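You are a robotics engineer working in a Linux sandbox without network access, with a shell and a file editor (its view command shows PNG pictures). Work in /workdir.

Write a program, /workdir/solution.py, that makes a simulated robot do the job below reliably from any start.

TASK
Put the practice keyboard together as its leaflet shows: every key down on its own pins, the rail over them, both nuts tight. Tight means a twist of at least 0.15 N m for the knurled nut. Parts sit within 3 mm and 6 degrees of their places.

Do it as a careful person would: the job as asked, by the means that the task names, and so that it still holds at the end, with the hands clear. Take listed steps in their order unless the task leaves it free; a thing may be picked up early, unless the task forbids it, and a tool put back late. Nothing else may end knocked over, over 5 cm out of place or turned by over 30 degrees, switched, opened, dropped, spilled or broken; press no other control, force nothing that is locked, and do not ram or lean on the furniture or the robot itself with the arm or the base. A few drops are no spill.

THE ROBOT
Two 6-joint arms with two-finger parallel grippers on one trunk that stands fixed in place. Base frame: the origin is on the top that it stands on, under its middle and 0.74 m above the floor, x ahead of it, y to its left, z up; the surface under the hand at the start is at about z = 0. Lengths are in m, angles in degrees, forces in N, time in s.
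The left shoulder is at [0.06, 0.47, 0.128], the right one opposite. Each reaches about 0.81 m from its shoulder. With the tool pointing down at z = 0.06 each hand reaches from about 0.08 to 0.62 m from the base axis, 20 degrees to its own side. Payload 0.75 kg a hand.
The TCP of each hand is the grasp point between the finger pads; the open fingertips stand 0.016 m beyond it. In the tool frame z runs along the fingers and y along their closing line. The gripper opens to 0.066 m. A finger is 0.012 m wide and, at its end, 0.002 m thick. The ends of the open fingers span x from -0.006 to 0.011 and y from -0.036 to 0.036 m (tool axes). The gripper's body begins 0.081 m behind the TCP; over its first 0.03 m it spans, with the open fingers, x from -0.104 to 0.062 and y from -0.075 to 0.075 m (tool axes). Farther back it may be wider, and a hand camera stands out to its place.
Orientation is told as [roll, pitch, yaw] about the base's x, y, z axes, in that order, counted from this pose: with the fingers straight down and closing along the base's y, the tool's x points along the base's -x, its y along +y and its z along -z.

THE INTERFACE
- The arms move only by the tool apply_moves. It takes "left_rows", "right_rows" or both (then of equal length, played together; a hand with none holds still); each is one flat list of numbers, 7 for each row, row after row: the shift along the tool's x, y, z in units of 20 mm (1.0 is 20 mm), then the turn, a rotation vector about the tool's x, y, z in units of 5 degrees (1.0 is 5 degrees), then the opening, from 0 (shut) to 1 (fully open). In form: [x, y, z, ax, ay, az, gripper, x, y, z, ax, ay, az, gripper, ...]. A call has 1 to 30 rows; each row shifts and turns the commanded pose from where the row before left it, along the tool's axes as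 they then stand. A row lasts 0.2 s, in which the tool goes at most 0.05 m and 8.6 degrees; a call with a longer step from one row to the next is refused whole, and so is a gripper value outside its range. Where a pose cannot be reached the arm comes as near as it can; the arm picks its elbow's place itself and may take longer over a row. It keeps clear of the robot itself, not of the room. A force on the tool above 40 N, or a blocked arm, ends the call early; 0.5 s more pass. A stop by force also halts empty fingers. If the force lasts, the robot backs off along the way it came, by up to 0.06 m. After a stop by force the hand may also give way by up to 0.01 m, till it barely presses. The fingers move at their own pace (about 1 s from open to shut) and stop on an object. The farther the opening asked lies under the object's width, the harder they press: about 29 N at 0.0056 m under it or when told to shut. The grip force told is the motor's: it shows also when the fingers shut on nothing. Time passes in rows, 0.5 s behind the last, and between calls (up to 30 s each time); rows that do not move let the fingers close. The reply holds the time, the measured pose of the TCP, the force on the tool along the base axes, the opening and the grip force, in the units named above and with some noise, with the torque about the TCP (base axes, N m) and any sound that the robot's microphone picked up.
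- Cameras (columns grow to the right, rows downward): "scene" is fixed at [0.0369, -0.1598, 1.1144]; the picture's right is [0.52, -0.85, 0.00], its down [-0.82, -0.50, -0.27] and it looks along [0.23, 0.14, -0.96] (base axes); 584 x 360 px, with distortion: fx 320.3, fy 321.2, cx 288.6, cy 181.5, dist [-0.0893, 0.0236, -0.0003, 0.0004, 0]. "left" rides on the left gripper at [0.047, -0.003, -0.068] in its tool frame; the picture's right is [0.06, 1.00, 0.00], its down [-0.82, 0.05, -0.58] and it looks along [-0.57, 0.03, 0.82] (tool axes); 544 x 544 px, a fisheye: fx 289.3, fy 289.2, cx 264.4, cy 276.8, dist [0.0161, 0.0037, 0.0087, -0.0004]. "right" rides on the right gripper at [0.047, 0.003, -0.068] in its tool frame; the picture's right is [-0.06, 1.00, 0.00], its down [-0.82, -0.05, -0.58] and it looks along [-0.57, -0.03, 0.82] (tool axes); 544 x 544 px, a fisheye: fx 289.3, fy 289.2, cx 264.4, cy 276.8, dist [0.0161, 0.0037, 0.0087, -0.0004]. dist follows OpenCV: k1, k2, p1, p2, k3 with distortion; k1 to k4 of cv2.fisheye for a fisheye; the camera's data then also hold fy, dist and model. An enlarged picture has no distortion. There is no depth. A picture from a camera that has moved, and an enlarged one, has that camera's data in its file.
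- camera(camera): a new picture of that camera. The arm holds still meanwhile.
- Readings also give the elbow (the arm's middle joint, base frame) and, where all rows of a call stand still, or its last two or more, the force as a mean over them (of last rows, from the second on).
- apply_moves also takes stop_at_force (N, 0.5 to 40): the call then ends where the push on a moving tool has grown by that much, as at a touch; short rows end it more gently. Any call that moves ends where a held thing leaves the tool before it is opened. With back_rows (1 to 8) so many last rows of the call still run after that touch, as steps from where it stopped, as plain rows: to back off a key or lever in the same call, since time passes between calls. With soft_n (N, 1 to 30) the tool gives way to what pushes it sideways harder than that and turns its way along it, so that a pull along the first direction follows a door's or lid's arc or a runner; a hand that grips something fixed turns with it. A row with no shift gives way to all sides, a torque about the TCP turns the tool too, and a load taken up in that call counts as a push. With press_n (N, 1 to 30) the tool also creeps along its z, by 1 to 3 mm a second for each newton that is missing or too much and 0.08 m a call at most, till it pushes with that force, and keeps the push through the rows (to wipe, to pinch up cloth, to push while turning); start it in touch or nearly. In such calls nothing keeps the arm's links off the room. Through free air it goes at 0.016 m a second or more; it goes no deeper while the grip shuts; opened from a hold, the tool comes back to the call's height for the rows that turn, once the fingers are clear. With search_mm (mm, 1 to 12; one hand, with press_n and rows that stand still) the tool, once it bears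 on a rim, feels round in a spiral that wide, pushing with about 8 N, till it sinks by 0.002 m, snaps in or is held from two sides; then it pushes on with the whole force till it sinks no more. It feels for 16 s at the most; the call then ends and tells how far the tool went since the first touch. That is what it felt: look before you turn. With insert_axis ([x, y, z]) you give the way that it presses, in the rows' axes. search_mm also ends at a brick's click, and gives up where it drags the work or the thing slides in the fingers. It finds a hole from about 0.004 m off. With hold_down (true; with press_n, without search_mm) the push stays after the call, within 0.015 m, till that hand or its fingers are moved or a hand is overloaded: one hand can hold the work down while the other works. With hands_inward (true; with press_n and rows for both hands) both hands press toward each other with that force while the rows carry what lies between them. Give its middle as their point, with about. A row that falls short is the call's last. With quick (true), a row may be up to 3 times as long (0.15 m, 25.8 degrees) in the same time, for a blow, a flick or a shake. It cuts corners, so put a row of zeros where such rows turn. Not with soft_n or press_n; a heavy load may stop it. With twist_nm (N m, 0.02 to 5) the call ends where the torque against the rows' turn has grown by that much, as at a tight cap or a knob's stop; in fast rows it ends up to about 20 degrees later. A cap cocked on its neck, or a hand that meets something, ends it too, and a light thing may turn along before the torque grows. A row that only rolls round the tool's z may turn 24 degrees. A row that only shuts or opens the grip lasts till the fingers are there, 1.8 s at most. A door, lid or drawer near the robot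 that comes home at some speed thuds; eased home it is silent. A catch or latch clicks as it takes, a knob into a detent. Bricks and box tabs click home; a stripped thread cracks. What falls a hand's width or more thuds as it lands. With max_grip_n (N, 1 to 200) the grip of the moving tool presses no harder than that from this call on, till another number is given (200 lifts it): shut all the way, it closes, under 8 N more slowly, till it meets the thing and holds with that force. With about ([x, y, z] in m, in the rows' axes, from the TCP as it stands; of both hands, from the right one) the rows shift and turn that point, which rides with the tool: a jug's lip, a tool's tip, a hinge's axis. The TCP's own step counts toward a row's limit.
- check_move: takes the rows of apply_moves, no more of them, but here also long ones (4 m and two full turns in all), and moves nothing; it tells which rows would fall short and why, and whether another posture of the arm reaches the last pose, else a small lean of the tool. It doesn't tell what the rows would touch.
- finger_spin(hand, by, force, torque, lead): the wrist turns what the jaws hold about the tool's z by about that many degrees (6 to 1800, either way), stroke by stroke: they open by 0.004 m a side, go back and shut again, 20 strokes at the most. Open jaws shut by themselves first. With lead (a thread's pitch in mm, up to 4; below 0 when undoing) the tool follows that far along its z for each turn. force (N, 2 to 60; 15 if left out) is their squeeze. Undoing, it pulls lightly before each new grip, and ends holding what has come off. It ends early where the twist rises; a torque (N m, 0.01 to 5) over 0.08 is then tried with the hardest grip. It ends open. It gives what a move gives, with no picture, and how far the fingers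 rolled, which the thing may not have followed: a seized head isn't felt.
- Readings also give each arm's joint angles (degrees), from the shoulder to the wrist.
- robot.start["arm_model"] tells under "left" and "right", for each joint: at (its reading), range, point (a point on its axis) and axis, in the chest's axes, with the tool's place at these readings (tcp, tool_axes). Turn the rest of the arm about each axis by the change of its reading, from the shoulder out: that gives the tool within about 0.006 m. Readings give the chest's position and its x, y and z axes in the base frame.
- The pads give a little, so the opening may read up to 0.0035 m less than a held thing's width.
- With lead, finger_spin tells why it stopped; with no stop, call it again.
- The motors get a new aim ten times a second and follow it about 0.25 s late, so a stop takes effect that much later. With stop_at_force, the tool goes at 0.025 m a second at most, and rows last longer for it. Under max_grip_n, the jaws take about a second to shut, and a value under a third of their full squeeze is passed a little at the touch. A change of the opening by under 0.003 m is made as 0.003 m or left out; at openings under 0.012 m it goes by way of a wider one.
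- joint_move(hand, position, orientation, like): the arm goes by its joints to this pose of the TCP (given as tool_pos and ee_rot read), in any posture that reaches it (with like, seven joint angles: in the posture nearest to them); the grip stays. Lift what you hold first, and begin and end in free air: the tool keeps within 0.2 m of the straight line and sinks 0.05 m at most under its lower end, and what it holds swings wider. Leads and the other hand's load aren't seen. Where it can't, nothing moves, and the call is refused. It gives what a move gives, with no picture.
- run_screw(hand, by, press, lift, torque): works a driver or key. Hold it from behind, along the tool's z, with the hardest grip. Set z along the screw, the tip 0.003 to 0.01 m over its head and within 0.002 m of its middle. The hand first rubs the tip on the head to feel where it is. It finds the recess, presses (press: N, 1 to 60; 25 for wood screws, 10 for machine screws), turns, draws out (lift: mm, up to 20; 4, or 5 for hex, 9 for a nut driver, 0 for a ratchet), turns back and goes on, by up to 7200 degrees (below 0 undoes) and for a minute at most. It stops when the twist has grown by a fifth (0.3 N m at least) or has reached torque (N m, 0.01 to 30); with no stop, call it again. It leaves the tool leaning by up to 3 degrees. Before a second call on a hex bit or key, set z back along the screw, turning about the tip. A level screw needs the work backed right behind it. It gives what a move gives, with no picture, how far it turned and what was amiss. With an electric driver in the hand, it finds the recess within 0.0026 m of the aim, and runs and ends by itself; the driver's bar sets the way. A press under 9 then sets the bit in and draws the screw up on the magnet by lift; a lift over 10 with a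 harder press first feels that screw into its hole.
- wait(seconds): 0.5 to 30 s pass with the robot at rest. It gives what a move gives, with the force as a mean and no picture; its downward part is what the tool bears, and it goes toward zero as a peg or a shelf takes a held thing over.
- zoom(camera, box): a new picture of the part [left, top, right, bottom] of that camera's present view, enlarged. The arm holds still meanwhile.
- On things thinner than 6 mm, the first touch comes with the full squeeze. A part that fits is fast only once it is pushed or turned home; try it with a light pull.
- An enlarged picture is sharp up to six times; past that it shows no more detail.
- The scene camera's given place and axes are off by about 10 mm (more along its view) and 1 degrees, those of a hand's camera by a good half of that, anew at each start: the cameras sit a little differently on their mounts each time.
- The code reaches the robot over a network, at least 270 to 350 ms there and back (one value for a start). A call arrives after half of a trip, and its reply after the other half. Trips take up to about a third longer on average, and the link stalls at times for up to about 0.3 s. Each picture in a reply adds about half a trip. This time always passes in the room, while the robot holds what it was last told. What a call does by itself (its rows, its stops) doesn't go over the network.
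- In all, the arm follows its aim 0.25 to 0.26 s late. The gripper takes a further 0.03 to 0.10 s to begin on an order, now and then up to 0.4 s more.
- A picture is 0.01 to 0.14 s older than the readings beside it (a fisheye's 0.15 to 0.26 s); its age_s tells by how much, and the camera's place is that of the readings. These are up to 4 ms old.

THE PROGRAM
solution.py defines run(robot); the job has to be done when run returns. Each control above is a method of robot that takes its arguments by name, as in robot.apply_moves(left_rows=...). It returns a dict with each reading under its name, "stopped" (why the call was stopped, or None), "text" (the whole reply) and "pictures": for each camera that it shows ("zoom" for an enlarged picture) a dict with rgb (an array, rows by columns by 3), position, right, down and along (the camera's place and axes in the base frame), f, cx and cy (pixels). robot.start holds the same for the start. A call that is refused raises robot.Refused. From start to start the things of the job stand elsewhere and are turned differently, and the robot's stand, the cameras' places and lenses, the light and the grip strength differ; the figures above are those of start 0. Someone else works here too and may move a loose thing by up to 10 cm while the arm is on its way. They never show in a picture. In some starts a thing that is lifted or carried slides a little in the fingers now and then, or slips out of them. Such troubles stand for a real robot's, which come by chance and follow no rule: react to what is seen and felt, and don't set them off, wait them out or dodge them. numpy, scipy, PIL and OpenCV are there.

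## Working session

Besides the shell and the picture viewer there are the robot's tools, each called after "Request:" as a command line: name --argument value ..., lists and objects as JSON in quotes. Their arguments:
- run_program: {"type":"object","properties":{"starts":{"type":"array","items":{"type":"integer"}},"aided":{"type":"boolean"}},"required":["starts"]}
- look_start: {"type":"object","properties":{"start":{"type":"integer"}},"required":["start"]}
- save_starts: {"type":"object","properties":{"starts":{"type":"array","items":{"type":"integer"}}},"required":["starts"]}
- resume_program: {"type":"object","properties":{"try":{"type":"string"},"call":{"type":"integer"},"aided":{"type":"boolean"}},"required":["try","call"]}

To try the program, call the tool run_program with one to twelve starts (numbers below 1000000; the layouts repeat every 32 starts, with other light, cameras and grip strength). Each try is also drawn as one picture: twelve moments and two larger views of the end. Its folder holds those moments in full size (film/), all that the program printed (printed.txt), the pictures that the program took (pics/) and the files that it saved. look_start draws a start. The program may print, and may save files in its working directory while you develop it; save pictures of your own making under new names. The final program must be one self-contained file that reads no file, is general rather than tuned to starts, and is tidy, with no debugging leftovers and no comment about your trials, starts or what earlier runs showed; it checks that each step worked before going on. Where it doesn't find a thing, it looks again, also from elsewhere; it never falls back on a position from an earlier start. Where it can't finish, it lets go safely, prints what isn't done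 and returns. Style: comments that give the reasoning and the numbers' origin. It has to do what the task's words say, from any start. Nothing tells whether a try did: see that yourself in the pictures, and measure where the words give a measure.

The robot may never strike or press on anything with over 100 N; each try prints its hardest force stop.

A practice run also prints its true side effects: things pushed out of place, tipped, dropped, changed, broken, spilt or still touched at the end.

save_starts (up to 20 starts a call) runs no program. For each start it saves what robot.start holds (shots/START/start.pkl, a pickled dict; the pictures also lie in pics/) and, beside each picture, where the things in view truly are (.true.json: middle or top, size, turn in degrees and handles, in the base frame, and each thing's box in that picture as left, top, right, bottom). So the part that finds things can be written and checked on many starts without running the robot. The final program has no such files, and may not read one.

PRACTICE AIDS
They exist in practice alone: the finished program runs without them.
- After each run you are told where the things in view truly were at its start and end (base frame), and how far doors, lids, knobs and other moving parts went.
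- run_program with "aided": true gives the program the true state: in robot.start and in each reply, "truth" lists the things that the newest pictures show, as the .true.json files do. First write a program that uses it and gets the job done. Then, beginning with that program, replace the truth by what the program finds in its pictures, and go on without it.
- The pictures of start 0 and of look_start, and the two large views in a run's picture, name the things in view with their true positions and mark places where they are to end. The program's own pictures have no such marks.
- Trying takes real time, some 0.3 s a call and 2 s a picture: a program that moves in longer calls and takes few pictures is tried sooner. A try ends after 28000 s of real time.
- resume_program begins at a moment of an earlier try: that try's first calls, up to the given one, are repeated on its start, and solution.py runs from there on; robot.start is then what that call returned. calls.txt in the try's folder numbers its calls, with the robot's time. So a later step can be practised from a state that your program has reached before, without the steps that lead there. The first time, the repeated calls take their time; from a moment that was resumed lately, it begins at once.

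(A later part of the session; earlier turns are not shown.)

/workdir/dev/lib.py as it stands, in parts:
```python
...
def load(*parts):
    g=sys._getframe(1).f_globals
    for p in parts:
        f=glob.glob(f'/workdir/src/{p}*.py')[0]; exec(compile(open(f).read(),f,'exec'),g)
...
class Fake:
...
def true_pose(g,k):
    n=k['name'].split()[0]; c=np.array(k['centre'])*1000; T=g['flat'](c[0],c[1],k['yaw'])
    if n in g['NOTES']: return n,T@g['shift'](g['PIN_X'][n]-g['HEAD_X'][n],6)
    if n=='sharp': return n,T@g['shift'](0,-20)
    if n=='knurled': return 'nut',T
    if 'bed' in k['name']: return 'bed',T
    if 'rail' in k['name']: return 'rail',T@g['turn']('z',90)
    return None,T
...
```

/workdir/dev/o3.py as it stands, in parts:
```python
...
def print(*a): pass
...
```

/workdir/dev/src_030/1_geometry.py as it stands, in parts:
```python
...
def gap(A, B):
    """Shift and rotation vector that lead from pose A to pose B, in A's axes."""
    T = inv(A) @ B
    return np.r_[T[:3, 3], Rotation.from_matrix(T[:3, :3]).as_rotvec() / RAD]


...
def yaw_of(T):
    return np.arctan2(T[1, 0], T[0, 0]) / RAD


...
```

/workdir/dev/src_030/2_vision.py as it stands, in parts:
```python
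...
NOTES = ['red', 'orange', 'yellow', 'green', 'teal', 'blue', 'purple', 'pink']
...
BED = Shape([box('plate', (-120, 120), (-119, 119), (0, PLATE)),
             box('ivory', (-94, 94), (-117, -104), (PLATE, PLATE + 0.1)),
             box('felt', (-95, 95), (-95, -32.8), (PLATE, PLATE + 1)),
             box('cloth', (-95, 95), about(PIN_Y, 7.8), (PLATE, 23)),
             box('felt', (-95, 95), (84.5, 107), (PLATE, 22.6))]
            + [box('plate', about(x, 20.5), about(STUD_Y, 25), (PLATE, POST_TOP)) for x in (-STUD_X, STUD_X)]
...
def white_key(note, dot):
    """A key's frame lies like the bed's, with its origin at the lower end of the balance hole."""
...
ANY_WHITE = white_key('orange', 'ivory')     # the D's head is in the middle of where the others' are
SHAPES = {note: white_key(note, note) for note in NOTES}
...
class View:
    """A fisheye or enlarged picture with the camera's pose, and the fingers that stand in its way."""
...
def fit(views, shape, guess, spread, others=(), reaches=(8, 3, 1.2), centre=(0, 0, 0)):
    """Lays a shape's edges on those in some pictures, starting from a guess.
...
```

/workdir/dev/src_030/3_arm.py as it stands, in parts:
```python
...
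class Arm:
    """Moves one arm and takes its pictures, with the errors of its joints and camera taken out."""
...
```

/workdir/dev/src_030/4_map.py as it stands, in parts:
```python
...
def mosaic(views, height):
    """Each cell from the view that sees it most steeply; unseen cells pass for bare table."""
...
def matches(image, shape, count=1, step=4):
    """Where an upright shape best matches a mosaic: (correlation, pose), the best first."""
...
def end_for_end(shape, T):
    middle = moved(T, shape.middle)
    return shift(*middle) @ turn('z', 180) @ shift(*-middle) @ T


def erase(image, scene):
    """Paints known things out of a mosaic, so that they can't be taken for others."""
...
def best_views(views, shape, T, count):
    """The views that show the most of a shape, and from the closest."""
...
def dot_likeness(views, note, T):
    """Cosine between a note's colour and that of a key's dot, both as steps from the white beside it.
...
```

View /workdir/pics/m.png

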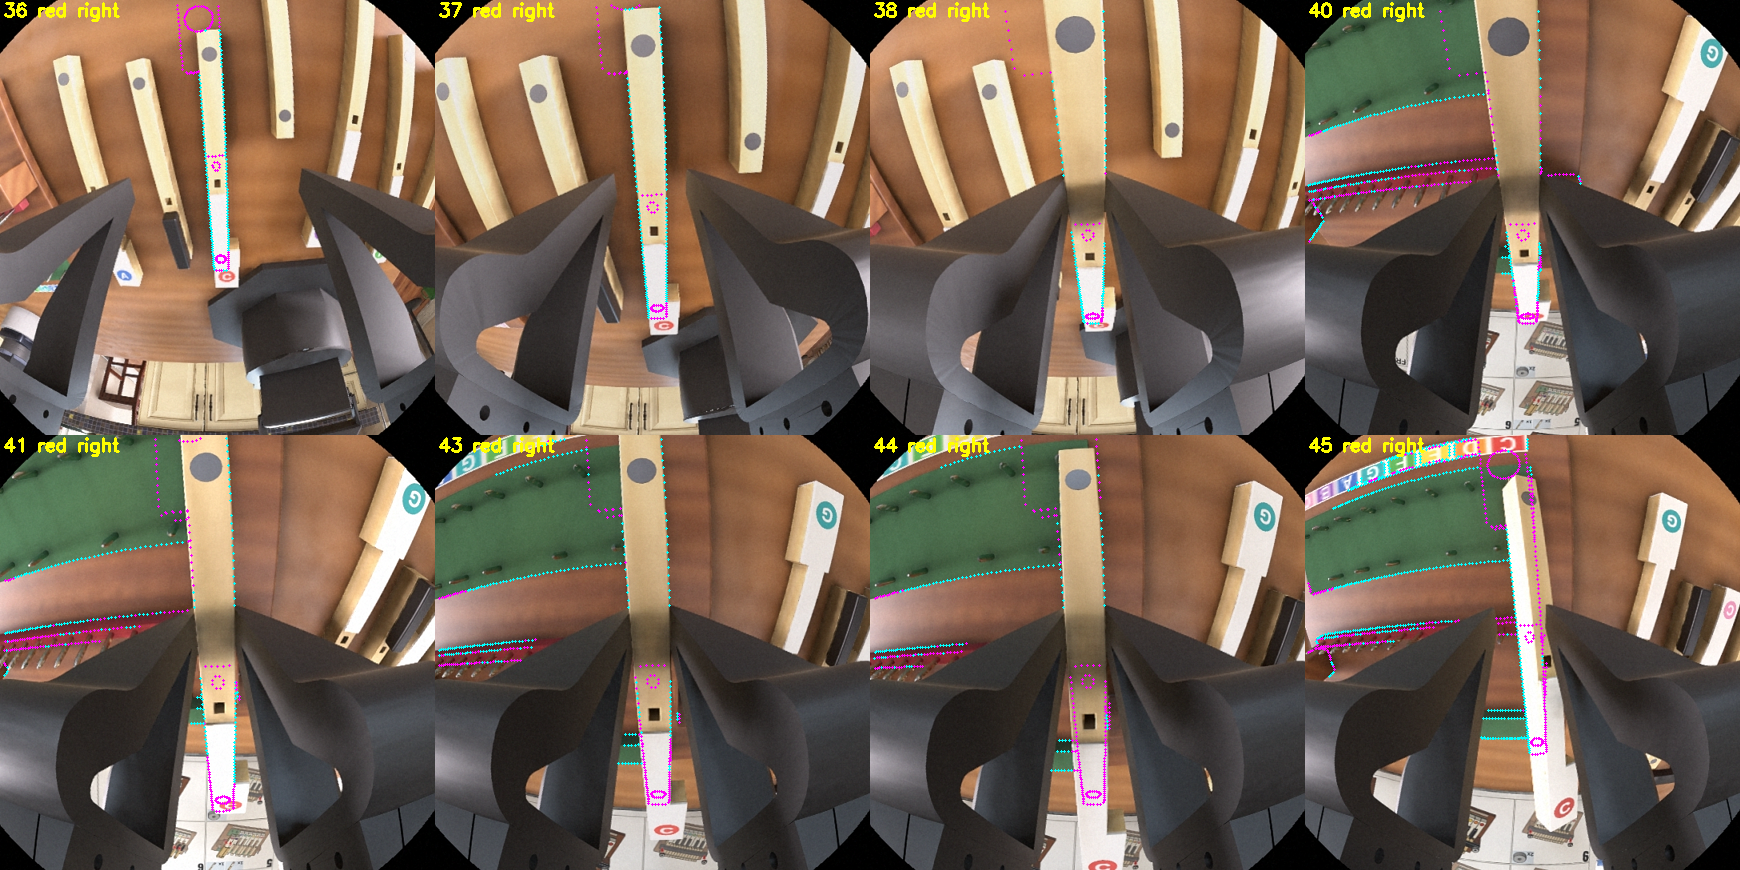

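```bash
cd /workdir; cat > dev/sv.py <<'E'
def survey_of(run):
    S=pickle.load(open(run+'/states.pkl','rb'))[0]
    st=int(run.split('start')[1]); log=pickle.load(open(run+'/log.pkl','rb'))[:S['n']+1]
    if not S['n'] or log[0]['tag']: raise ValueError
    A={s:Arm(Fake(st),s) for s in ('left','right')}
    for a,(e,*_) in zip(A.values(),S['arms']): a.errors=e
    sv=[]
    for l in log[:S['n']-18]:
        l['pic']['rgb']=cv2.imdecode(l['jpg'],1)[...,::-1]; A[l['side']].width=l['width']; A[l['side']].q=l['q']; sv.append(View(l['pic'],A[l['side']],l['q']))
    truth=[]
    for l in log:
        for k in l['truth'] or []:
            n,T=true_pose(globals(),k)
            if n in SHAPES and not any(n==m and np.linalg.norm((T-U)[:2,3])<5 for m,U in truth): truth.append((n,T))
    return st,S,sv,truth
E
cat > dev/o9.py <<'E'
import sys; sys.path.insert(0,'dev')
from lib import *
load(1,2,3,4,5,6,7,8); exec(open('dev/sv.py').read())
import os
for run in sys.argv[1:]:
    out=f'/tmp/cand_{run[5:]}.pkl'
    if os.path.exists(out): continue
    try: st,S,sv,truth=survey_of(run)
    except Exception: continue
    im=mosaic(sv,14); scene=[(BED,S['bed'])]; erase(im,scene); R=[]
    for m,T in matches(im,ANY_WHITE,12):
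        for U in (T,end_for_end(ANY_WHITE,T)):
            near=best_views(sv,ANY_WHITE,U,2)
            W,q,*_=fit(near,ANY_WHITE,U,(6,8,1.5,.5,.5,3),scene,(10,5,2.5,1.2))
            for k in NOTES if q>0.2 else ():
                X,q2,*_=fit(near[:1],SHAPES[k],W,(3,3,1.5,.5,.5,1.5),scene,(6,2.5,1.2))
                if q2>0.4:
                    ok=any(n==k and np.linalg.norm((X-Y)[:2,3])<12 and abs(gap(X,Y)[5])<5 for n,Y in truth)
                    R.append((k,ok,m,U is T,q,q2,dot_likeness(near,k,X),X,[sv.index(v) for v in near]))
    pickle.dump((R,truth),open(out,'wb'))
    if len(sys.argv)==2:
        for r in R:
            if r[0]=='red': print(r[:2],np.array(r[2:7]),r[7][:2,3],round(yaw_of(r[7])))
E
OMP_NUM_THREADS=1 python3 dev/o9.py runs/030_start211; (OMP_NUM_THREADS=1 python3 dev/o9.py runs/030* runs/028* > /dev/null 2>&1 &); OMP_NUM_THREADS=1 timeout 500 python3 dev/o9.py runs/029* runs/024* runs/023*; ls /tmp/cand_* | wc -l
```

```text
('red', False) [0.92 1.   0.79 0.65 0.09] [ 260.27 -296.42] -92
('red', False) [0.92 0.   0.39 0.53 0.17] [ 247.59 -297.42] 89
('red', False) [0.88 1.   0.57 0.43 0.75] [ 300.68 -488.06] -94
('red', False) [0.88 1.   0.38 0.47 0.52] [211.17 175.73] -87
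('red', False) [0.87 1.   0.8  0.71 0.56] [195.08 323.02] -102
('red', False) [ 0.87  0.    0.34  0.46 -0.06] [182.47 325.64] 79
('red', False) [ 0.85  1.    0.43  0.45 -0.66] [246.6   49.84] -95
('red', False) [0.84 1.   0.69 0.89 0.06] [ 265.94 -538.99] -84
('red', False) [0.84 0.   0.55 0.63 0.  ] [ 253.45 -540.11] 96
('red', False) [ 0.74  1.    0.4   0.48 -0.16] [ 278.85 -392.57] -92
('red', False) [0.74 0.   0.4  0.4  0.87] [ 266.78 -392.1 ] 88
('red', False) [0.74 0.   0.33 0.59 0.11] [283.77 124.38] 88
('red', False) [ 0.68  1.    0.36  0.43 -0.51] [ 292.83 -352.36] -88
('red', False) [ 0.68  0.    0.45  0.52 -0.49] [ 280.08 -353.17] 92
('red', False) [0.66 0.   0.4  0.41 0.31] [ 295.11 -597.8 ] 87
49
```

```bash
cd /workdir; cat > dev/o10.py <<'E'
import sys; sys.path.insert(0,'dev')
from lib import *
load(1,2,3,4,5,6,7,8); exec(open('dev/sv.py').read())
for run in sys.argv[1:]:
    try: st,S,sv,truth=survey_of(run)
    except Exception: continue
    im=mosaic(sv,14); scene=[(BED,S['bed'])]; erase(im,scene); out=[]
    for dot in ('ivory','wood','lead'):
        M=matches(im,white_key('orange',dot),12); o=[]
        for n,Y in truth:
            if n in NOTES:
                c=[(np.hypot(*gap(Y,U)[:2]),m,i,j) for i,(m,T) in enumerate(M) for j,U in enumerate((T,end_for_end(ANY_WHITE,T))) if abs(gap(Y,U)[5])<10]
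                d,m,i,j=min(c)
                if d>7 or j or m<0.7: o.append('%s %.0f %.2f #%d%s'%(n,d,m,i,'R'*j))
        out.append(dot+': '+', '.join(o))
    print(run[5:],' | '.join(out),flush=True)
E
python3 - <<'E'
import glob,pickle,numpy as np
np.set_printoptions(precision=2,suppress=True,linewidth=200)
T=[];F=[]
for f in sorted(glob.glob('/tmp/cand_*')):
    R,truth=pickle.load(open(f,'rb'))
    for k in 'red orange yellow green teal blue purple pink'.split():
        t=[r for r in R if r[0]==k and r[1]]
        if not t: print(f[10:-4],k,'no true', any(n==k for n,_ in truth)); continue
        b=max(t,key=lambda r:r[2]+r[5]+r[6]); T.append((b[2]+b[5]+b[6],b[2],b[5],b[6],k,f[10:-4]))
    for r in R:
        if not r[1]: F.append((r[2]+r[5]+r[6],r[2],r[5],r[6],r[0],f[10:-4],min((np.linalg.norm((r[7]-Y)[:2,3]),n) for n,Y in truth)[1] if truth else ''))
for t in sorted(T)[:12]: print('T',np.array(t[:4]),t[4:])
print(len(T),np.percentile([t[0] for t in T],[5,25,50]))
for t in [t for t in sorted(F)[::-1] if t[6]==t[4] or t[6] in('sharp','rail')][:14]: print('F',np.array(t[:4]),t[4:])
E
(OMP_NUM_THREADS=1 python3 dev/o10.py runs/030* > /tmp/a.txt &) ; OMP_NUM_THREADS=1 timeout 500 python3 dev/o10.py runs/029*; cat /tmp/a.txt
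```

```text
023_start102 purple no true True
023_start97 green no true True
029_start189 red no true True
030_start211 red no true True
T [1.34 0.7  0.64 0.01] ('pink', '024_start156')
T [1.92 0.73 0.71 0.48] ('pink', '028_start133')
T [2.03 0.74 0.62 0.66] ('pink', '030_start196')
T [2.1  0.86 0.45 0.8 ] ('purple', '030_start221')
T [2.13 0.79 0.44 0.9 ] ('orange', '030_start213')
T [2.13 0.76 0.66 0.72] ('pink', '030_start221')
T [2.14 0.82 0.52 0.81] ('purple', '024_start146')
T [2.14 0.77 0.52 0.85] ('green', '024_start139')
T [2.15 0.76 0.84 0.55] ('pink', '024_start151')
T [2.16 0.73 0.69 0.74] ('pink', '024_start145')
T [2.17 0.72 0.72 0.73] ('pink', '024_start133')
T [2.18 0.77 0.5  0.92] ('red', '030_start221')
388 [2.29 2.48 2.58]
F [2.31 0.88 0.58 0.86] ('purple', '030_start212', 'purple')
F [2.28 0.9  0.63 0.75] ('purple', '029_start190', 'purple')
F [2.27 0.88 0.6  0.79] ('purple', '029_start175', 'purple')
F [2.26 0.89 0.51 0.86] ('purple', '030_start192', 'purple')
F [2.26 0.93 0.51 0.82] ('blue', '024_start144', 'blue')
F [2.25 0.9  0.52 0.83] ('purple', '030_start193', 'purple')
F [2.24 0.86 0.61 0.76] ('red', '024_start156', 'red')
F [2.21 0.87 0.4  0.93] ('blue', '024_start158', 'blue')
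F [2.2  0.86 0.6  0.74] ('purple', '024_start143', 'purple')
F [2.18 0.88 0.4  0.9 ] ('blue', '030_start193', 'blue')
F [2.17 0.88 0.51 0.78] ('blue', '029_start173', 'blue')
F [2.16 0.88 0.6  0.68] ('purple', '028_start130', 'purple')
F [2.15 0.85 0.5  0.8 ] ('purple', '029_start176', 'purple')
F [2.13 0.84 0.57 0.72] ('purple', '024_start144', 'purple')
029_start166 ivory: green 8 0.87 #3, pink 7 0.70 #8 | wood: green 8 0.86 #5 | lead: green 8 0.86 #5
029_start167 ivory:  | wood:  | lead: 
029_start170 ivory:  | wood:  | lead: 
029_start171 ivory:  | wood:  | lead: 
029_start173 ivory:  | wood:  | lead: 
029_start175 ivory:  | wood:  | lead: 
029_start176 ivory:  | wood:  | lead: 
029_start177 ivory:  | wood:  | lead: 
029_start183 ivory:  | wood:  | lead: 
029_start188 ivory: yellow 7 0.89 #2 | wood: yellow 7 0.90 #2 | lead: yellow 7 0.89 #2
029_start189 ivory: red 27 0.73 #8 | wood:  | lead: 
029_start190 ivory: red 8 0.82 #6, green 8 0.85 #4, blue 8 0.89 #2, purple 9 0.90 #1 | wood: red 8 0.83 #6, green 8 0.84 #5, blue 8 0.88 #2, purple 9 0.89 #0 | lead: red 8 0.83 #6, green 8 0.84 #5, blue 8 0.88 #2, purple 9 0.90 #0
030_start192 ivory: orange 8 0.91 #0, yellow 8 0.90 #2, teal 7 0.87 #4 | wood: orange 8 0.92 #0, yellow 8 0.89 #1, teal 7 0.85 #4 | lead: orange 8 0.92 #0, yellow 8 0.89 #1, teal 7 0.86 #4
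030_start193 ivory: red 10 0.82 #6, yellow 9 0.85 #4, green 9 0.84 #5, blue 8 0.88 #3, purple 13 0.90 #1 | wood: red 10 0.84 #5, yellow 9 0.85 #4, green 9 0.84 #6, blue 8 0.86 #3, purple 13 0.89 #2 | lead: red 10 0.84 #6, yellow 9 0.85 #4, green 9 0.84 #5, blue 8 0.87 #3, purple 13 0.90 #2
030_start195 ivory:  | wood:  | lead: 
030_start196 ivory:  | wood:  | lead: 
030_start200 ivory: red 9 0.81 #5, orange 9 0.91 #1, yellow 8 0.92 #0, green 8 0.80 #6, teal 8 0.88 #4, blue 9 0.88 #3, purple 9 0.90 #2, pink 8 0.76 #7 | wood: red 9 0.82 #5, orange 9 0.92 #1, yellow 8 0.92 #0, green 8 0.79 #6, teal 8 0.87 #4, blue 9 0.87 #3, purple 9 0.90 #2, pink 8 0.77 #7 | lead: red 9 0.82 #5, orange 9 0.91 #1, yellow 8 0.92 #0, green 8 0.79 #6, teal 8 0.87 #4, blue 9 0.88 #3, purple 9 0.90 #2, pink 8 0.77 #7
030_start201 ivory: red 9 0.76 #6, green 10 0.82 #5, blue 8 0.89 #1, purple 9 0.88 #3 | wood: red 9 0.78 #6, green 10 0.80 #5, purple 9 0.87 #3 | lead: red 9 0.77 #6, green 10 0.81 #5, blue 8 0.88 #2, purple 9 0.88 #3
030_start204 ivory:  | wood:  | lead: 
030_start206 ivory:  | wood:  | lead: 
030_start211 ivory: red 19 0.74 #6 | wood:  | lead: 
030_start212 ivory:  | wood:  | lead: 
030_start213 ivory: orange 7 0.79 #6, pink 8 0.69 #8 | wood: orange 7 0.81 #5, pink 8 0.69 #8 | lead: orange 7 0.80 #5, pink 8 0.69 #8
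030_start221 ivory:  | wood:  | lead: 
```

```bash
cd /workdir; wc -l src/*; cat src/1_geometry.py src/2_vision.py
```

```text
   113 src/1_geometry.py
   301 src/2_vision.py
   165 src/3_arm.py
   224 src/4_map.py
    29 src/5_cal.py
    95 src/6_room.py
   227 src/7_plan.py
   723 src/8_job.py
  1877 total
"""Puts the practice keyboard together: 13 keys, the rail, two nuts.

Lengths are in mm and angles in degrees throughout; a pose is a 4x4 matrix.
"""
from contextlib import suppress
from functools import lru_cache
from itertools import product

import cv2
import numpy as np
from scipy.optimize import least_squares
from scipy.spatial import ConvexHull
from scipy.spatial.transform import Rotation

RAD = np.pi / 180


# ---------------------------------------------------------------- poses

def shift(x=0., y=0., z=0.):
    T = np.eye(4)
    T[:3, 3] = x, y, z
    return T


def turn(axis, deg):
    i, j = {'x': (1, 2), 'y': (2, 0), 'z': (0, 1)}[axis]
    T = np.eye(4)
    T[i, i] = T[j, j] = np.cos(deg * RAD)
    T[j, i] = np.sin(deg * RAD)
    T[i, j] = -T[j, i]
    return T


def inv(T):
    U = np.eye(4)
    U[:3, :3] = T[:3, :3].T
    U[:3, 3] = -T[:3, :3].T @ T[:3, 3]
    return U


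def nudge(v):
    """The pose with shift v[:3] and rotation vector v[3:]."""
    T = shift(*v[:3])
    T[:3, :3] = cv2.Rodrigues(np.asarray(v[3:], float) * RAD)[0]
    return T


def gap(A, B):
    """Shift and rotation vector that lead from pose A to pose B, in A's axes."""
    T = inv(A) @ B
    return np.r_[T[:3, 3], Rotation.from_matrix(T[:3, :3]).as_rotvec() / RAD]


def moved(T, points):
    return np.asarray(points, float) @ T[:3, :3].T + T[:3, 3]


def unit(vectors):
    return vectors / np.linalg.norm(vectors, axis=-1, keepdims=True)


def yaw_of(T):
    return np.arctan2(T[1, 0], T[0, 0]) / RAD


def roll_of(T):
    """Which way up a part lies: 0 is upright, 90 and 270 are its sides."""
    return round(np.arctan2(-T[2, 0], T[2, 2]) / RAD / 90) % 4 * 90


def flat(x, y, yaw, z=0.):
    return shift(x, y, z) @ turn('z', yaw)


def levelled(T):
    return flat(*T[:2, 3], yaw_of(T))


def tool_pose(place, yaw=0., pitch=0., roll=0.):
    """Tool pose as the robot tells it: all angles zero is fingers straight down."""
    return flat(*place[:2], yaw, place[2]) @ turn('y', pitch) @ turn('x', roll) @ turn('y', 180)


# ---------------------------------------------------------------- kinematics
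# Link sizes and joint ranges are those of robot.start["arm_model"]. The joints are
# waist, shoulder, elbow, forearm roll, wrist pitch and wrist roll.

SIGN = {'left': 1, 'right': -1}
SHOULDER = {side: np.array([60, 470 * s, 128.1]) for side, s in SIGN.items()}
ELBOW_AHEAD, UPPER_ARM, FOREARM, HAND = 59.55, 300., 300., 199.7


def forward(side, q):
    return (shift(*SHOULDER[side]) @ turn('z', q[0]) @ turn('y', q[1]) @ shift(ELBOW_AHEAD, 0, UPPER_ARM)
            @ turn('y', q[2] - 90) @ shift(FOREARM) @ turn('x', q[3]) @ turn('y', q[4]) @ shift(HAND)
            @ turn('x', q[5]) @ turn('y', 90))


def inverse(side, T):
    """Joint angles with elbow up and wrist bent down. Beyond its length the arm comes out straight."""
    wrist = T[:3, 3] - HAND * T[:3, 2] - SHOULDER[side]
    upper = np.hypot(ELBOW_AHEAD, UPPER_ARM)
    far = np.clip(np.linalg.norm(wrist), 10, upper + FOREARM - 1e-6)
    lean = np.arctan2(ELBOW_AHEAD, UPPER_ARM) / RAD
    waist = np.arctan2(wrist[1], wrist[0]) / RAD
    shoulder = (np.arctan2(np.hypot(*wrist[:2]), wrist[2])
                - np.arccos((upper**2 + far**2 - FOREARM**2) / (2 * upper * far))) / RAD - lean
    elbow = 180 - np.arccos((upper**2 + FOREARM**2 - far**2) / (2 * upper * FOREARM)) / RAD + lean
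    M = inv(turn('z', waist) @ turn('y', shoulder + elbow - 90)) @ T @ turn('y', -90)
    return np.array([waist, shoulder, elbow, np.arctan2(M[1, 0], -M[2, 0]) / RAD,
                     np.arccos(np.clip(M[0, 0], -1, 1)) / RAD, np.arctan2(M[0, 1], M[0, 2]) / RAD])


# ---------------------------------------------------------------- models of the parts
# Sizes are measured on the kit. Colours are its usual RGB; only their ratios are used.

COLOUR = dict(table=(205, 135, 78), plate=(175, 110, 70), felt=(85, 135, 80), cloth=(170, 58, 62),
              wood=(245, 220, 150), ivory=(255, 255, 245), ebony=(58, 50, 47), lead=(150, 138, 115),
              steel=(215, 210, 205), chrome=(215, 210, 205), hole=(60, 35, 20), slate=(75, 75, 77),
              black=(25, 25, 25), unknown=(np.nan,) * 3,
              red=(245, 85, 75), orange=(255, 165, 75), yellow=(255, 235, 90), green=(115, 205, 85),
              teal=(70, 200, 180), blue=(85, 135, 220), purple=(185, 100, 200), pink=(255, 190, 210))
SHADE = 0.65        # light comes from above, so sides are this much darker
NOTES = ['red', 'orange', 'yellow', 'green', 'teal', 'blue', 'purple', 'pink']
KEYS = NOTES + ['sharp']


def box(colour, x, y, z):
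    return colour, (x, y, z), False


def disc(colour, x, y, radius, z):
    return colour, ((x - radius, x + radius), (y - radius, y + radius), z), True


def about(middle, width):
    return middle - width / 2, middle + width / 2


class Shape:
    """Boxes and upright discs, with points and directions sampled along their edges."""

    def __init__(self, parts, step=2.5):
        self.parts = parts
        self.colour = np.array([COLOUR[part[0]] for part in parts], float)
        # Chrome sides mirror the table.
        self.shaded = np.where([[part[0] == 'chrome'] for part in parts], COLOUR['table'], SHADE * self.colour)
        self.box = np.array([part[1] for part in parts], float)
        self.round = np.array([part[2] for part in parts])
        self.bounds = np.array([self.box[..., 0].min(0), self.box[..., 1].max(0)])
        self.middle, self.size = self.bounds.mean(0), self.bounds[1] - self.bounds[0]
        points, tangents = [], []
        for span, is_round in zip(self.box, self.round):
            size = span[:, 1] - span[:, 0]
            levels = span[2][int(size[2] < 2):]     # a thin layer has one outline only
            if is_round:
                a = np.linspace(0, 2 * np.pi, int(5 * size[0] / step) + 4, endpoint=False)
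                rim = span[:2].mean(1) + size[0] / 2 * np.c_[np.cos(a), np.sin(a)]
                points += [np.c_[rim, z + 0 * a] for z in levels]
                tangents += [np.c_[-np.sin(a), np.cos(a), 0 * a]] * len(levels)
                continue
            for axis in np.flatnonzero(size >= 3):
                along = np.linspace(*span[axis], max(2, int(size[axis] / step)) + 2)[1:-1]
                lines = [span[0], span[1], levels]
                lines[axis] = along
                points.append(np.stack(np.meshgrid(*lines), -1).reshape(-1, 3))
                tangents.append(np.tile(np.eye(3)[axis], (len(points[-1]), 1)))
        self.points, self.tangents = np.vstack(points), np.vstack(tangents)

    def distance(self, points):
        """How far each point is from the shape."""
        beyond = np.maximum(self.box[..., 0] - points[..., None, :], points[..., None, :] - self.box[..., 1])
        return np.linalg.norm(np.maximum(beyond, 0), axis=-1).min(-1)

    def lie(self, roll):
        """Its pose at rest on the table when rolled about its length: on the facet of its hull under its middle."""
        corners = [(x, y, z) for xs, ys, zs in self.box for x in xs for y in ys for z in zs]
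        facets = ConvexHull(moved(turn('y', roll), corners)).equations
        facets = facets[facets[:, 2] < -0.5]
        *normal, offset = facets[np.argmin(facets @ turn('y', roll) @ np.r_[self.middle, 1] / facets[:, 2])]
        return shift(z=-offset) @ nudge(np.r_[0, 0, 0, np.cross(normal, [0, 0, -1]) / RAD]) @ turn('y', roll)

    def cast(self, T, eye, rays):
        """Depth and colour where rays first meet the shape at pose T."""
        origin, rays = moved(inv(T), eye), rays @ T[:3, :3]
        with np.errstate(all='ignore'):
            t = (self.box - origin[:, None]).astype(np.float32) / rays[:, None, :, None].astype(np.float32)
            near, far = np.minimum(t[..., 0], t[..., 1]), np.maximum(t[..., 0], t[..., 1])
            enter, leave = near.max(2), far.min(2)
            spans = self.box[self.round]
            centre, radius = spans[:, :2].mean(2) - origin[:2], (spans[:, 0, 1] - spans[:, 0, 0]) / 2
            square = (rays[:, :2]**2).sum(1)[:, None]
            middle = rays[:, :2] @ centre.T / square
            half = np.sqrt(middle**2 - ((centre**2).sum(1) - radius**2) / square)
            enter[:, self.round] = np.maximum(enter[:, self.round], middle - half)
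            leave[:, self.round] = np.minimum(leave[:, self.round], middle + half)
            enter = np.where((enter < leave) & (enter > 0), enter, np.inf)
            first = enter.argmin(1)
            depth, near = (a[np.arange(len(rays)), first] for a in (enter, near))
            outward = (origin + depth[:, None] * rays - self.box[first].mean(2)) * [1, 1, 0]
            normal = np.where(depth[:, None] > near.max(1, keepdims=True), unit(outward),
                              -np.sign(rays) * np.eye(3)[near.argmax(1)])
        return depth, np.where(normal @ T[2, :3, None] > 0.5, self.colour[first], self.shaded[first])


def cast(scene, eye, rays):
    """Depth and colour where rays first meet a list of (shape, pose)."""
    depth, colour = np.full(len(rays), np.inf), np.full((len(rays), 3), np.nan)
    for shape, T in scene:
        with np.errstate(all='ignore'):     # only rays that meet the shape's bounding box are worth casting
            t = (shape.bounds - moved(inv(T), eye))[:, None] / (rays @ T[:3, :3])
        near = np.flatnonzero(np.maximum(np.minimum(*t).max(1), 0) < np.minimum(np.maximum(*t).min(1), depth))
        if len(near):
            d, c = shape.cast(T, eye, rays[near])
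            nearer = d < depth[near]
            depth[near[nearer]], colour[near[nearer]] = d[nearer], c[nearer]
    return depth, colour


class Group:
    """A list of (shape, pose) that is matched and fitted as one shape."""

    def __init__(self, members):
        self.members = members
        self.points = np.vstack([moved(T, shape.points[::2]) for shape, T in members])
        self.tangents = np.vstack([shape.tangents[::2] @ T[:3, :3].T for shape, T in members])
        self.bounds = np.array([self.points.min(0) - 1, self.points.max(0) + 1])

    def cast(self, T, eye, rays):
        return cast([(shape, T @ U) for shape, U in self.members], eye, rays)


# The bed's frame: origin under its middle, x to the player's right, y from the front to the back.
PLATE, STUD_X, STUD_Y, POST_TOP, STUD_TOP = 12., 108., 31.3, 49., 75.
PIN_Y, PIN_TOP, KEY_SEAT = 9.3, 46.3, 24.
HEAD_X = dict(zip(NOTES, -82.25 + 23.5 * np.arange(8)))
PIN_X = dict(zip(NOTES, (-86.95, -58.75, -30.55, -16.79, 10.07, 36.93, 63.79, 82.25)))
SHARP_X = (-72.85, -44.65, -3.36, 23.5, 50.36)
TAIL_WIDTH = dict(zip(NOTES, (13, 13, 13, 12.3, 12.3, 12.3, 12.3, 22.4)))

TABLE = Shape([box('table', (-2000, 2000), (-2000, 2000), (-20, 0))], step=1000)
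BED = Shape([box('plate', (-120, 120), (-119, 119), (0, PLATE)),
             box('ivory', (-94, 94), (-117, -104), (PLATE, PLATE + 0.1)),
             box('felt', (-95, 95), (-95, -32.8), (PLATE, PLATE + 1)),
             box('cloth', (-95, 95), about(PIN_Y, 7.8), (PLATE, 23)),
             box('felt', (-95, 95), (84.5, 107), (PLATE, 22.6))]
            + [box('plate', about(x, 20.5), about(STUD_Y, 25), (PLATE, POST_TOP)) for x in (-STUD_X, STUD_X)]
            + [disc('steel', x, STUD_Y, 3, (POST_TOP, STUD_TOP)) for x in (-STUD_X, STUD_X)]
            + [box(note, about(HEAD_X[note], 20), (-115.8, -105.1), (PLATE, PLATE + 0.2)) for note in NOTES])
# The three rows of pins, made wide enough not to get between the corners of a finger unnoticed.
PIN_ROWS = Shape([box('steel', (-90, 90), about(y, 14), (PLATE, top)) for y, top in ((-80.7, 29), (-40.7, 29), (PIN_Y, PIN_TOP))])


def white_key(note, dot):
    """A key's frame lies like the bed's, with its origin at the lower end of the balance hole."""
    x = HEAD_X[note] - PIN_X[note]
    head, tail = about(x, 22.4 + GLARE), about(0, TAIL_WIDTH[note] + GLARE)
    return Shape([box('wood', tail, (-62.5, 99.6), (0, WOOD)), box('wood', head, (-111.9, -62.5), (0, WOOD)),
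                  box('ivory', tail, (-62.5, -8.3), (WOOD, IVORY)), box('ivory', head, (-111.9, -62.5), (WOOD, IVORY)),
                  disc(dot, x, DOT_Y, 7.9, (IVORY, IVORY + 0.1)), disc('lead', 0, 84.7, 4.3, (WOOD, WOOD + 0.1)), HOLE])


GLARE = 0.3     # pale things look this much wider than they are, and dark ones narrower
WOOD, IVORY, EBONY, DOT_Y = 15.5, 16.9, 27.4, -94.9
HOLE = box('hole', (-2.2, 2.2), (-3.5, 2.2), (WOOD, WOOD + 0.1))
ANY_WHITE = white_key('orange', 'ivory')     # the D's head is in the middle of where the others' are
SHAPES = {note: white_key(note, note) for note in NOTES}
SHAPES['sharp'] = Shape([box('wood', about(0, 11.5 + GLARE), (-61, 99.6), (0, WOOD)),
                         box('ebony', about(0, 10), (-60.6, -9.3), (WOOD, EBONY)),
                         disc('lead', 0, 84.7, 3.8, (WOOD, WOOD + 0.1)), HOLE])
SHAPES['rail'] = Shape([box('slate', about(0, 22 - GLARE), about(0, 240 - GLARE), (0, 12))]
                       + [disc('black', 0, y, 3.85, (12, 12.1)) for y in (-STUD_X, STUD_X)])
SHAPES['nut'] = Shape([disc('chrome', 0, 0, 8, (0, 4)), disc('chrome', 0, 0, 12.5, (4, 14)),
                       disc('hole', 0, 0, 3, (-0.1, 14.1))], step=1.5)


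def fingers(opening):
    """The fingers in the tool's frame, as steps that widen, and draw apart, toward the gripper's body."""
    steps = [((-6, 7), (0, 4), (6, 16)), ((-8, 10), (0, 9), (-6, 6)), ((-10, 13), (1, 14), (-18, -6)),
             ((-12, 17), (2.5, 20), (-32, -18)), ((-14, 20), (4, 24), (-46, -32)), ((-16, 16), (6, 60), (-80, -46)),
             ((16, 28), (11, 60), (-80, -46))]
    return Shape([box('unknown', x, sorted(s * (opening / 2 + np.array(y))), z) for x, y, z in steps for s in (-1, 1)]
                 + [box('unknown', (-104, 30), (-75, 75), (-111, -75))], step=20)


# ---------------------------------------------------------------- pictures

class View:
    """A fisheye or enlarged picture with the camera's pose, and the fingers that stand in its way."""

    def __init__(self, picture, arm, q):
        self.rgb = np.asarray(picture['rgb'], np.float32)
        self.size = np.array(self.rgb.shape[1::-1])
        self.focal = np.array([picture['f'], picture.get('fy', picture['f'])])
        self.centre = np.array([picture['cx'], picture['cy']])
        self.fisheye = picture['dist'] if picture.get('model') == 'fisheye' else None
        self.arm, self.q, self.fingers = arm, q, fingers(arm.width)
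        self.renewed()

    def renewed(self):
        """The view with its place reckoned from the arm's errors as they are known now."""
        self.pose, self.tool = self.arm.true_camera(self.q, self.arm.errors), self.arm.true_tool(self.q, self.arm.errors)
        return self

    def bend(self, angle):
        return angle * np.polyval(np.r_[self.fisheye[::-1], 1], angle**2)

    def project(self, points):
        X = moved(inv(self.pose), points)
        if self.fisheye is None:
            return self.centre + self.focal * X[..., :2] / np.maximum(X[..., 2:], 1e-3)
        r = np.linalg.norm(X[..., :2], axis=-1, keepdims=True) + 1e-9
        return self.centre + self.focal * X[..., :2] / r * self.bend(np.minimum(np.arctan2(r, X[..., 2:]), 1.6))

    def rays(self, pixels):
        m = (pixels - self.centre) / self.focal
        r = np.linalg.norm(m, axis=1, keepdims=True) + 1e-9
        angles = np.linspace(0, 1.6, 400)
        angle = np.arctan(r) if self.fisheye is None else np.interp(r, self.bend(angles), angles)
        return np.c_[m / r * np.sin(angle), np.cos(angle)] @ self.pose[:3, :3].T

    def inside(self, pixels, margin=4):
        ok = ((pixels >= margin) & (pixels <= self.size - 1 - margin)).all(-1)
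        # The fisheye's corners are black beyond a circle of 300 pixels.
        return ok if self.fisheye is None else ok & (np.linalg.norm(pixels - self.centre, axis=-1) < 300 - margin)

    def at(self, pixels):
        pixels = pixels.astype(np.float32)
        return cv2.remap(self.rgb, pixels[..., 0], pixels[..., 1], cv2.INTER_LINEAR, borderMode=cv2.BORDER_REPLICATE)

    def expect(self, scene, pixels):
        """Depth and colour that a list of (shape, pose) would give at these pixels."""
        return cast(scene + [(self.fingers, self.tool)], self.pose[:3, 3], self.rays(pixels))


def contrast(a, b):
    """Relative colour step from b to a. Brightness counts for a third only, as shadows change it."""
    step = 2 * (a - b) / (a + b + 20)
    return step - 0.65 * step.mean(-1, keepdims=True)


def find_edges(view, shape, T, others, reach):
    """For each visible edge point, the four best colour steps within reach across the edge."""
    points = moved(T, shape.points)
    pixels = view.project(points)
    distance = np.linalg.norm(points - view.pose[:3, 3], axis=1)
    scene = [(shape, T)] + others + [(TABLE, np.eye(4))]
    index = np.flatnonzero(view.inside(pixels))
    index = index[view.expect(scene, pixels[index])[0] > distance[index] - 0.8]
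    points, pixels, scale = points[index], pixels[index], view.focal[0] / distance[index]
    tangent = view.project(points + shape.tangents[index] @ T[:3, :3].T) - pixels
    length = np.linalg.norm(tangent, axis=1)
    tangent /= length[:, None] + 1e-9
    normal = tangent[:, ::-1] * [1, -1]
    wanted = contrast(view.expect(scene, pixels + 1.5 * normal)[1], view.expect(scene, pixels - 1.5 * normal)[1])
    strength = np.linalg.norm(wanted, axis=1)
    usable = (strength > 0.15) & (length > 0.3 * scale)
    if usable.sum() < 8:
        return None
    index, pixels, tangent, normal, wanted, strength, scale = (
        a[usable] for a in (index, pixels, tangent, normal, wanted, strength, scale))

    span = int(np.clip(reach * np.median(scale), 3, 60))
    across = np.arange(-span - 3, span + 3.01, 0.5)
    line = pixels[:, None] + across[:, None] * normal[:, None]
    profile = sum(view.at(line + k * tangent[:, None]) for k in (-1.5, -0.5, 0.5, 1.5)) / 4
    seen = contrast(profile[:, 11:-1], profile[:, 1:-11])
    alike = (seen * wanted[:, None]).sum(2) / strength[:, None]
    cosine = alike / (np.linalg.norm(seen, axis=2) + 0.02)
    score = np.clip(1.5 * alike / strength[:, None], 0, 1) * np.clip((cosine - 0.5) / 0.35, 0, 1)
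    # The edge lies where the slope peaks; a parabola through three samples places it between them.
    slope = np.linalg.norm(profile[:, 7:-3] - profile[:, 3:-7], axis=2)
    a, b, c = slope[:, :-2], slope[:, 1:-1], slope[:, 2:]
    score *= (b >= a) & (b > c) & view.inside(line[:, 6:-6], 2)
    offset = across[6:-6] + 0.25 * np.clip((a - c) / np.minimum(a - 2 * b + c, -1e-6), -1, 1)
    best = np.argsort(-score * np.exp(-0.3 * (offset / span)**2), axis=1)[:, :4]
    return (shape.points[index], pixels, normal, scale,
            np.take_along_axis(offset, best, 1), np.take_along_axis(score, best, 1))


def fit(views, shape, guess, spread, others=(), reaches=(8, 3, 1.2), centre=(0, 0, 0)):
    """Lays a shape's edges on those in some pictures, starting from a guess.

    spread holds the guess's standard deviations at the shape's point centre: across, along, up, and the turns about these.
    Returns the pose, the share of the edge points that were found, the pose's information matrix, and the points' number.
    """
    spread = np.array(spread, float)[[2, 1, 0, 5, 4, 3] if roll_of(guess) % 180 else slice(6)]
    lever = np.eye(6)
    lever[:3, 3:] = np.cross(np.eye(3), centre).T * RAD
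    T, prior = guess, lever.T @ np.diag(1 / spread**2) @ lever
    for reach in reaches:
        edges = [(view, found) for view in views if (found := find_edges(view, shape, T, list(others), reach))]
        if not edges:
            return guess, 0., prior, 0
        pixels, normal, scale, offset, score = (np.concatenate(a) for a in zip(*(found[1:] for _, found in edges)))

        def across(U):
            seen = np.concatenate([view.project(moved(U, found[0])) for view, found in edges])
            return ((seen - pixels) * normal).sum(1)

        for blur in np.geomspace(reach / 2, reach / 5, 6):
            now = across(T)
            J = np.stack([(across(T @ nudge(d)) - now) / 0.02 for d in 0.02 * np.eye(6)], 1)
            sigma = np.hypot(blur * scale, 0.6)
            miss = offset - now[:, None]
            vote = score * np.exp(-0.5 * (miss / sigma[:, None])**2)
            support = vote.sum(1)
            # Neighbouring points share their errors, so six of them count as one.
            weight = support / (support + 0.15) / sigma**2 / 6
            information = prior + J.T @ (J * weight[:, None])
            pull = J.T @ (weight * (vote * miss).sum(1) / (support + 1e-9)) - prior @ gap(guess, T)
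            T = T @ nudge(np.linalg.solve(information, pull))
    return T, np.mean(support > 0.3), information, len(support)
```

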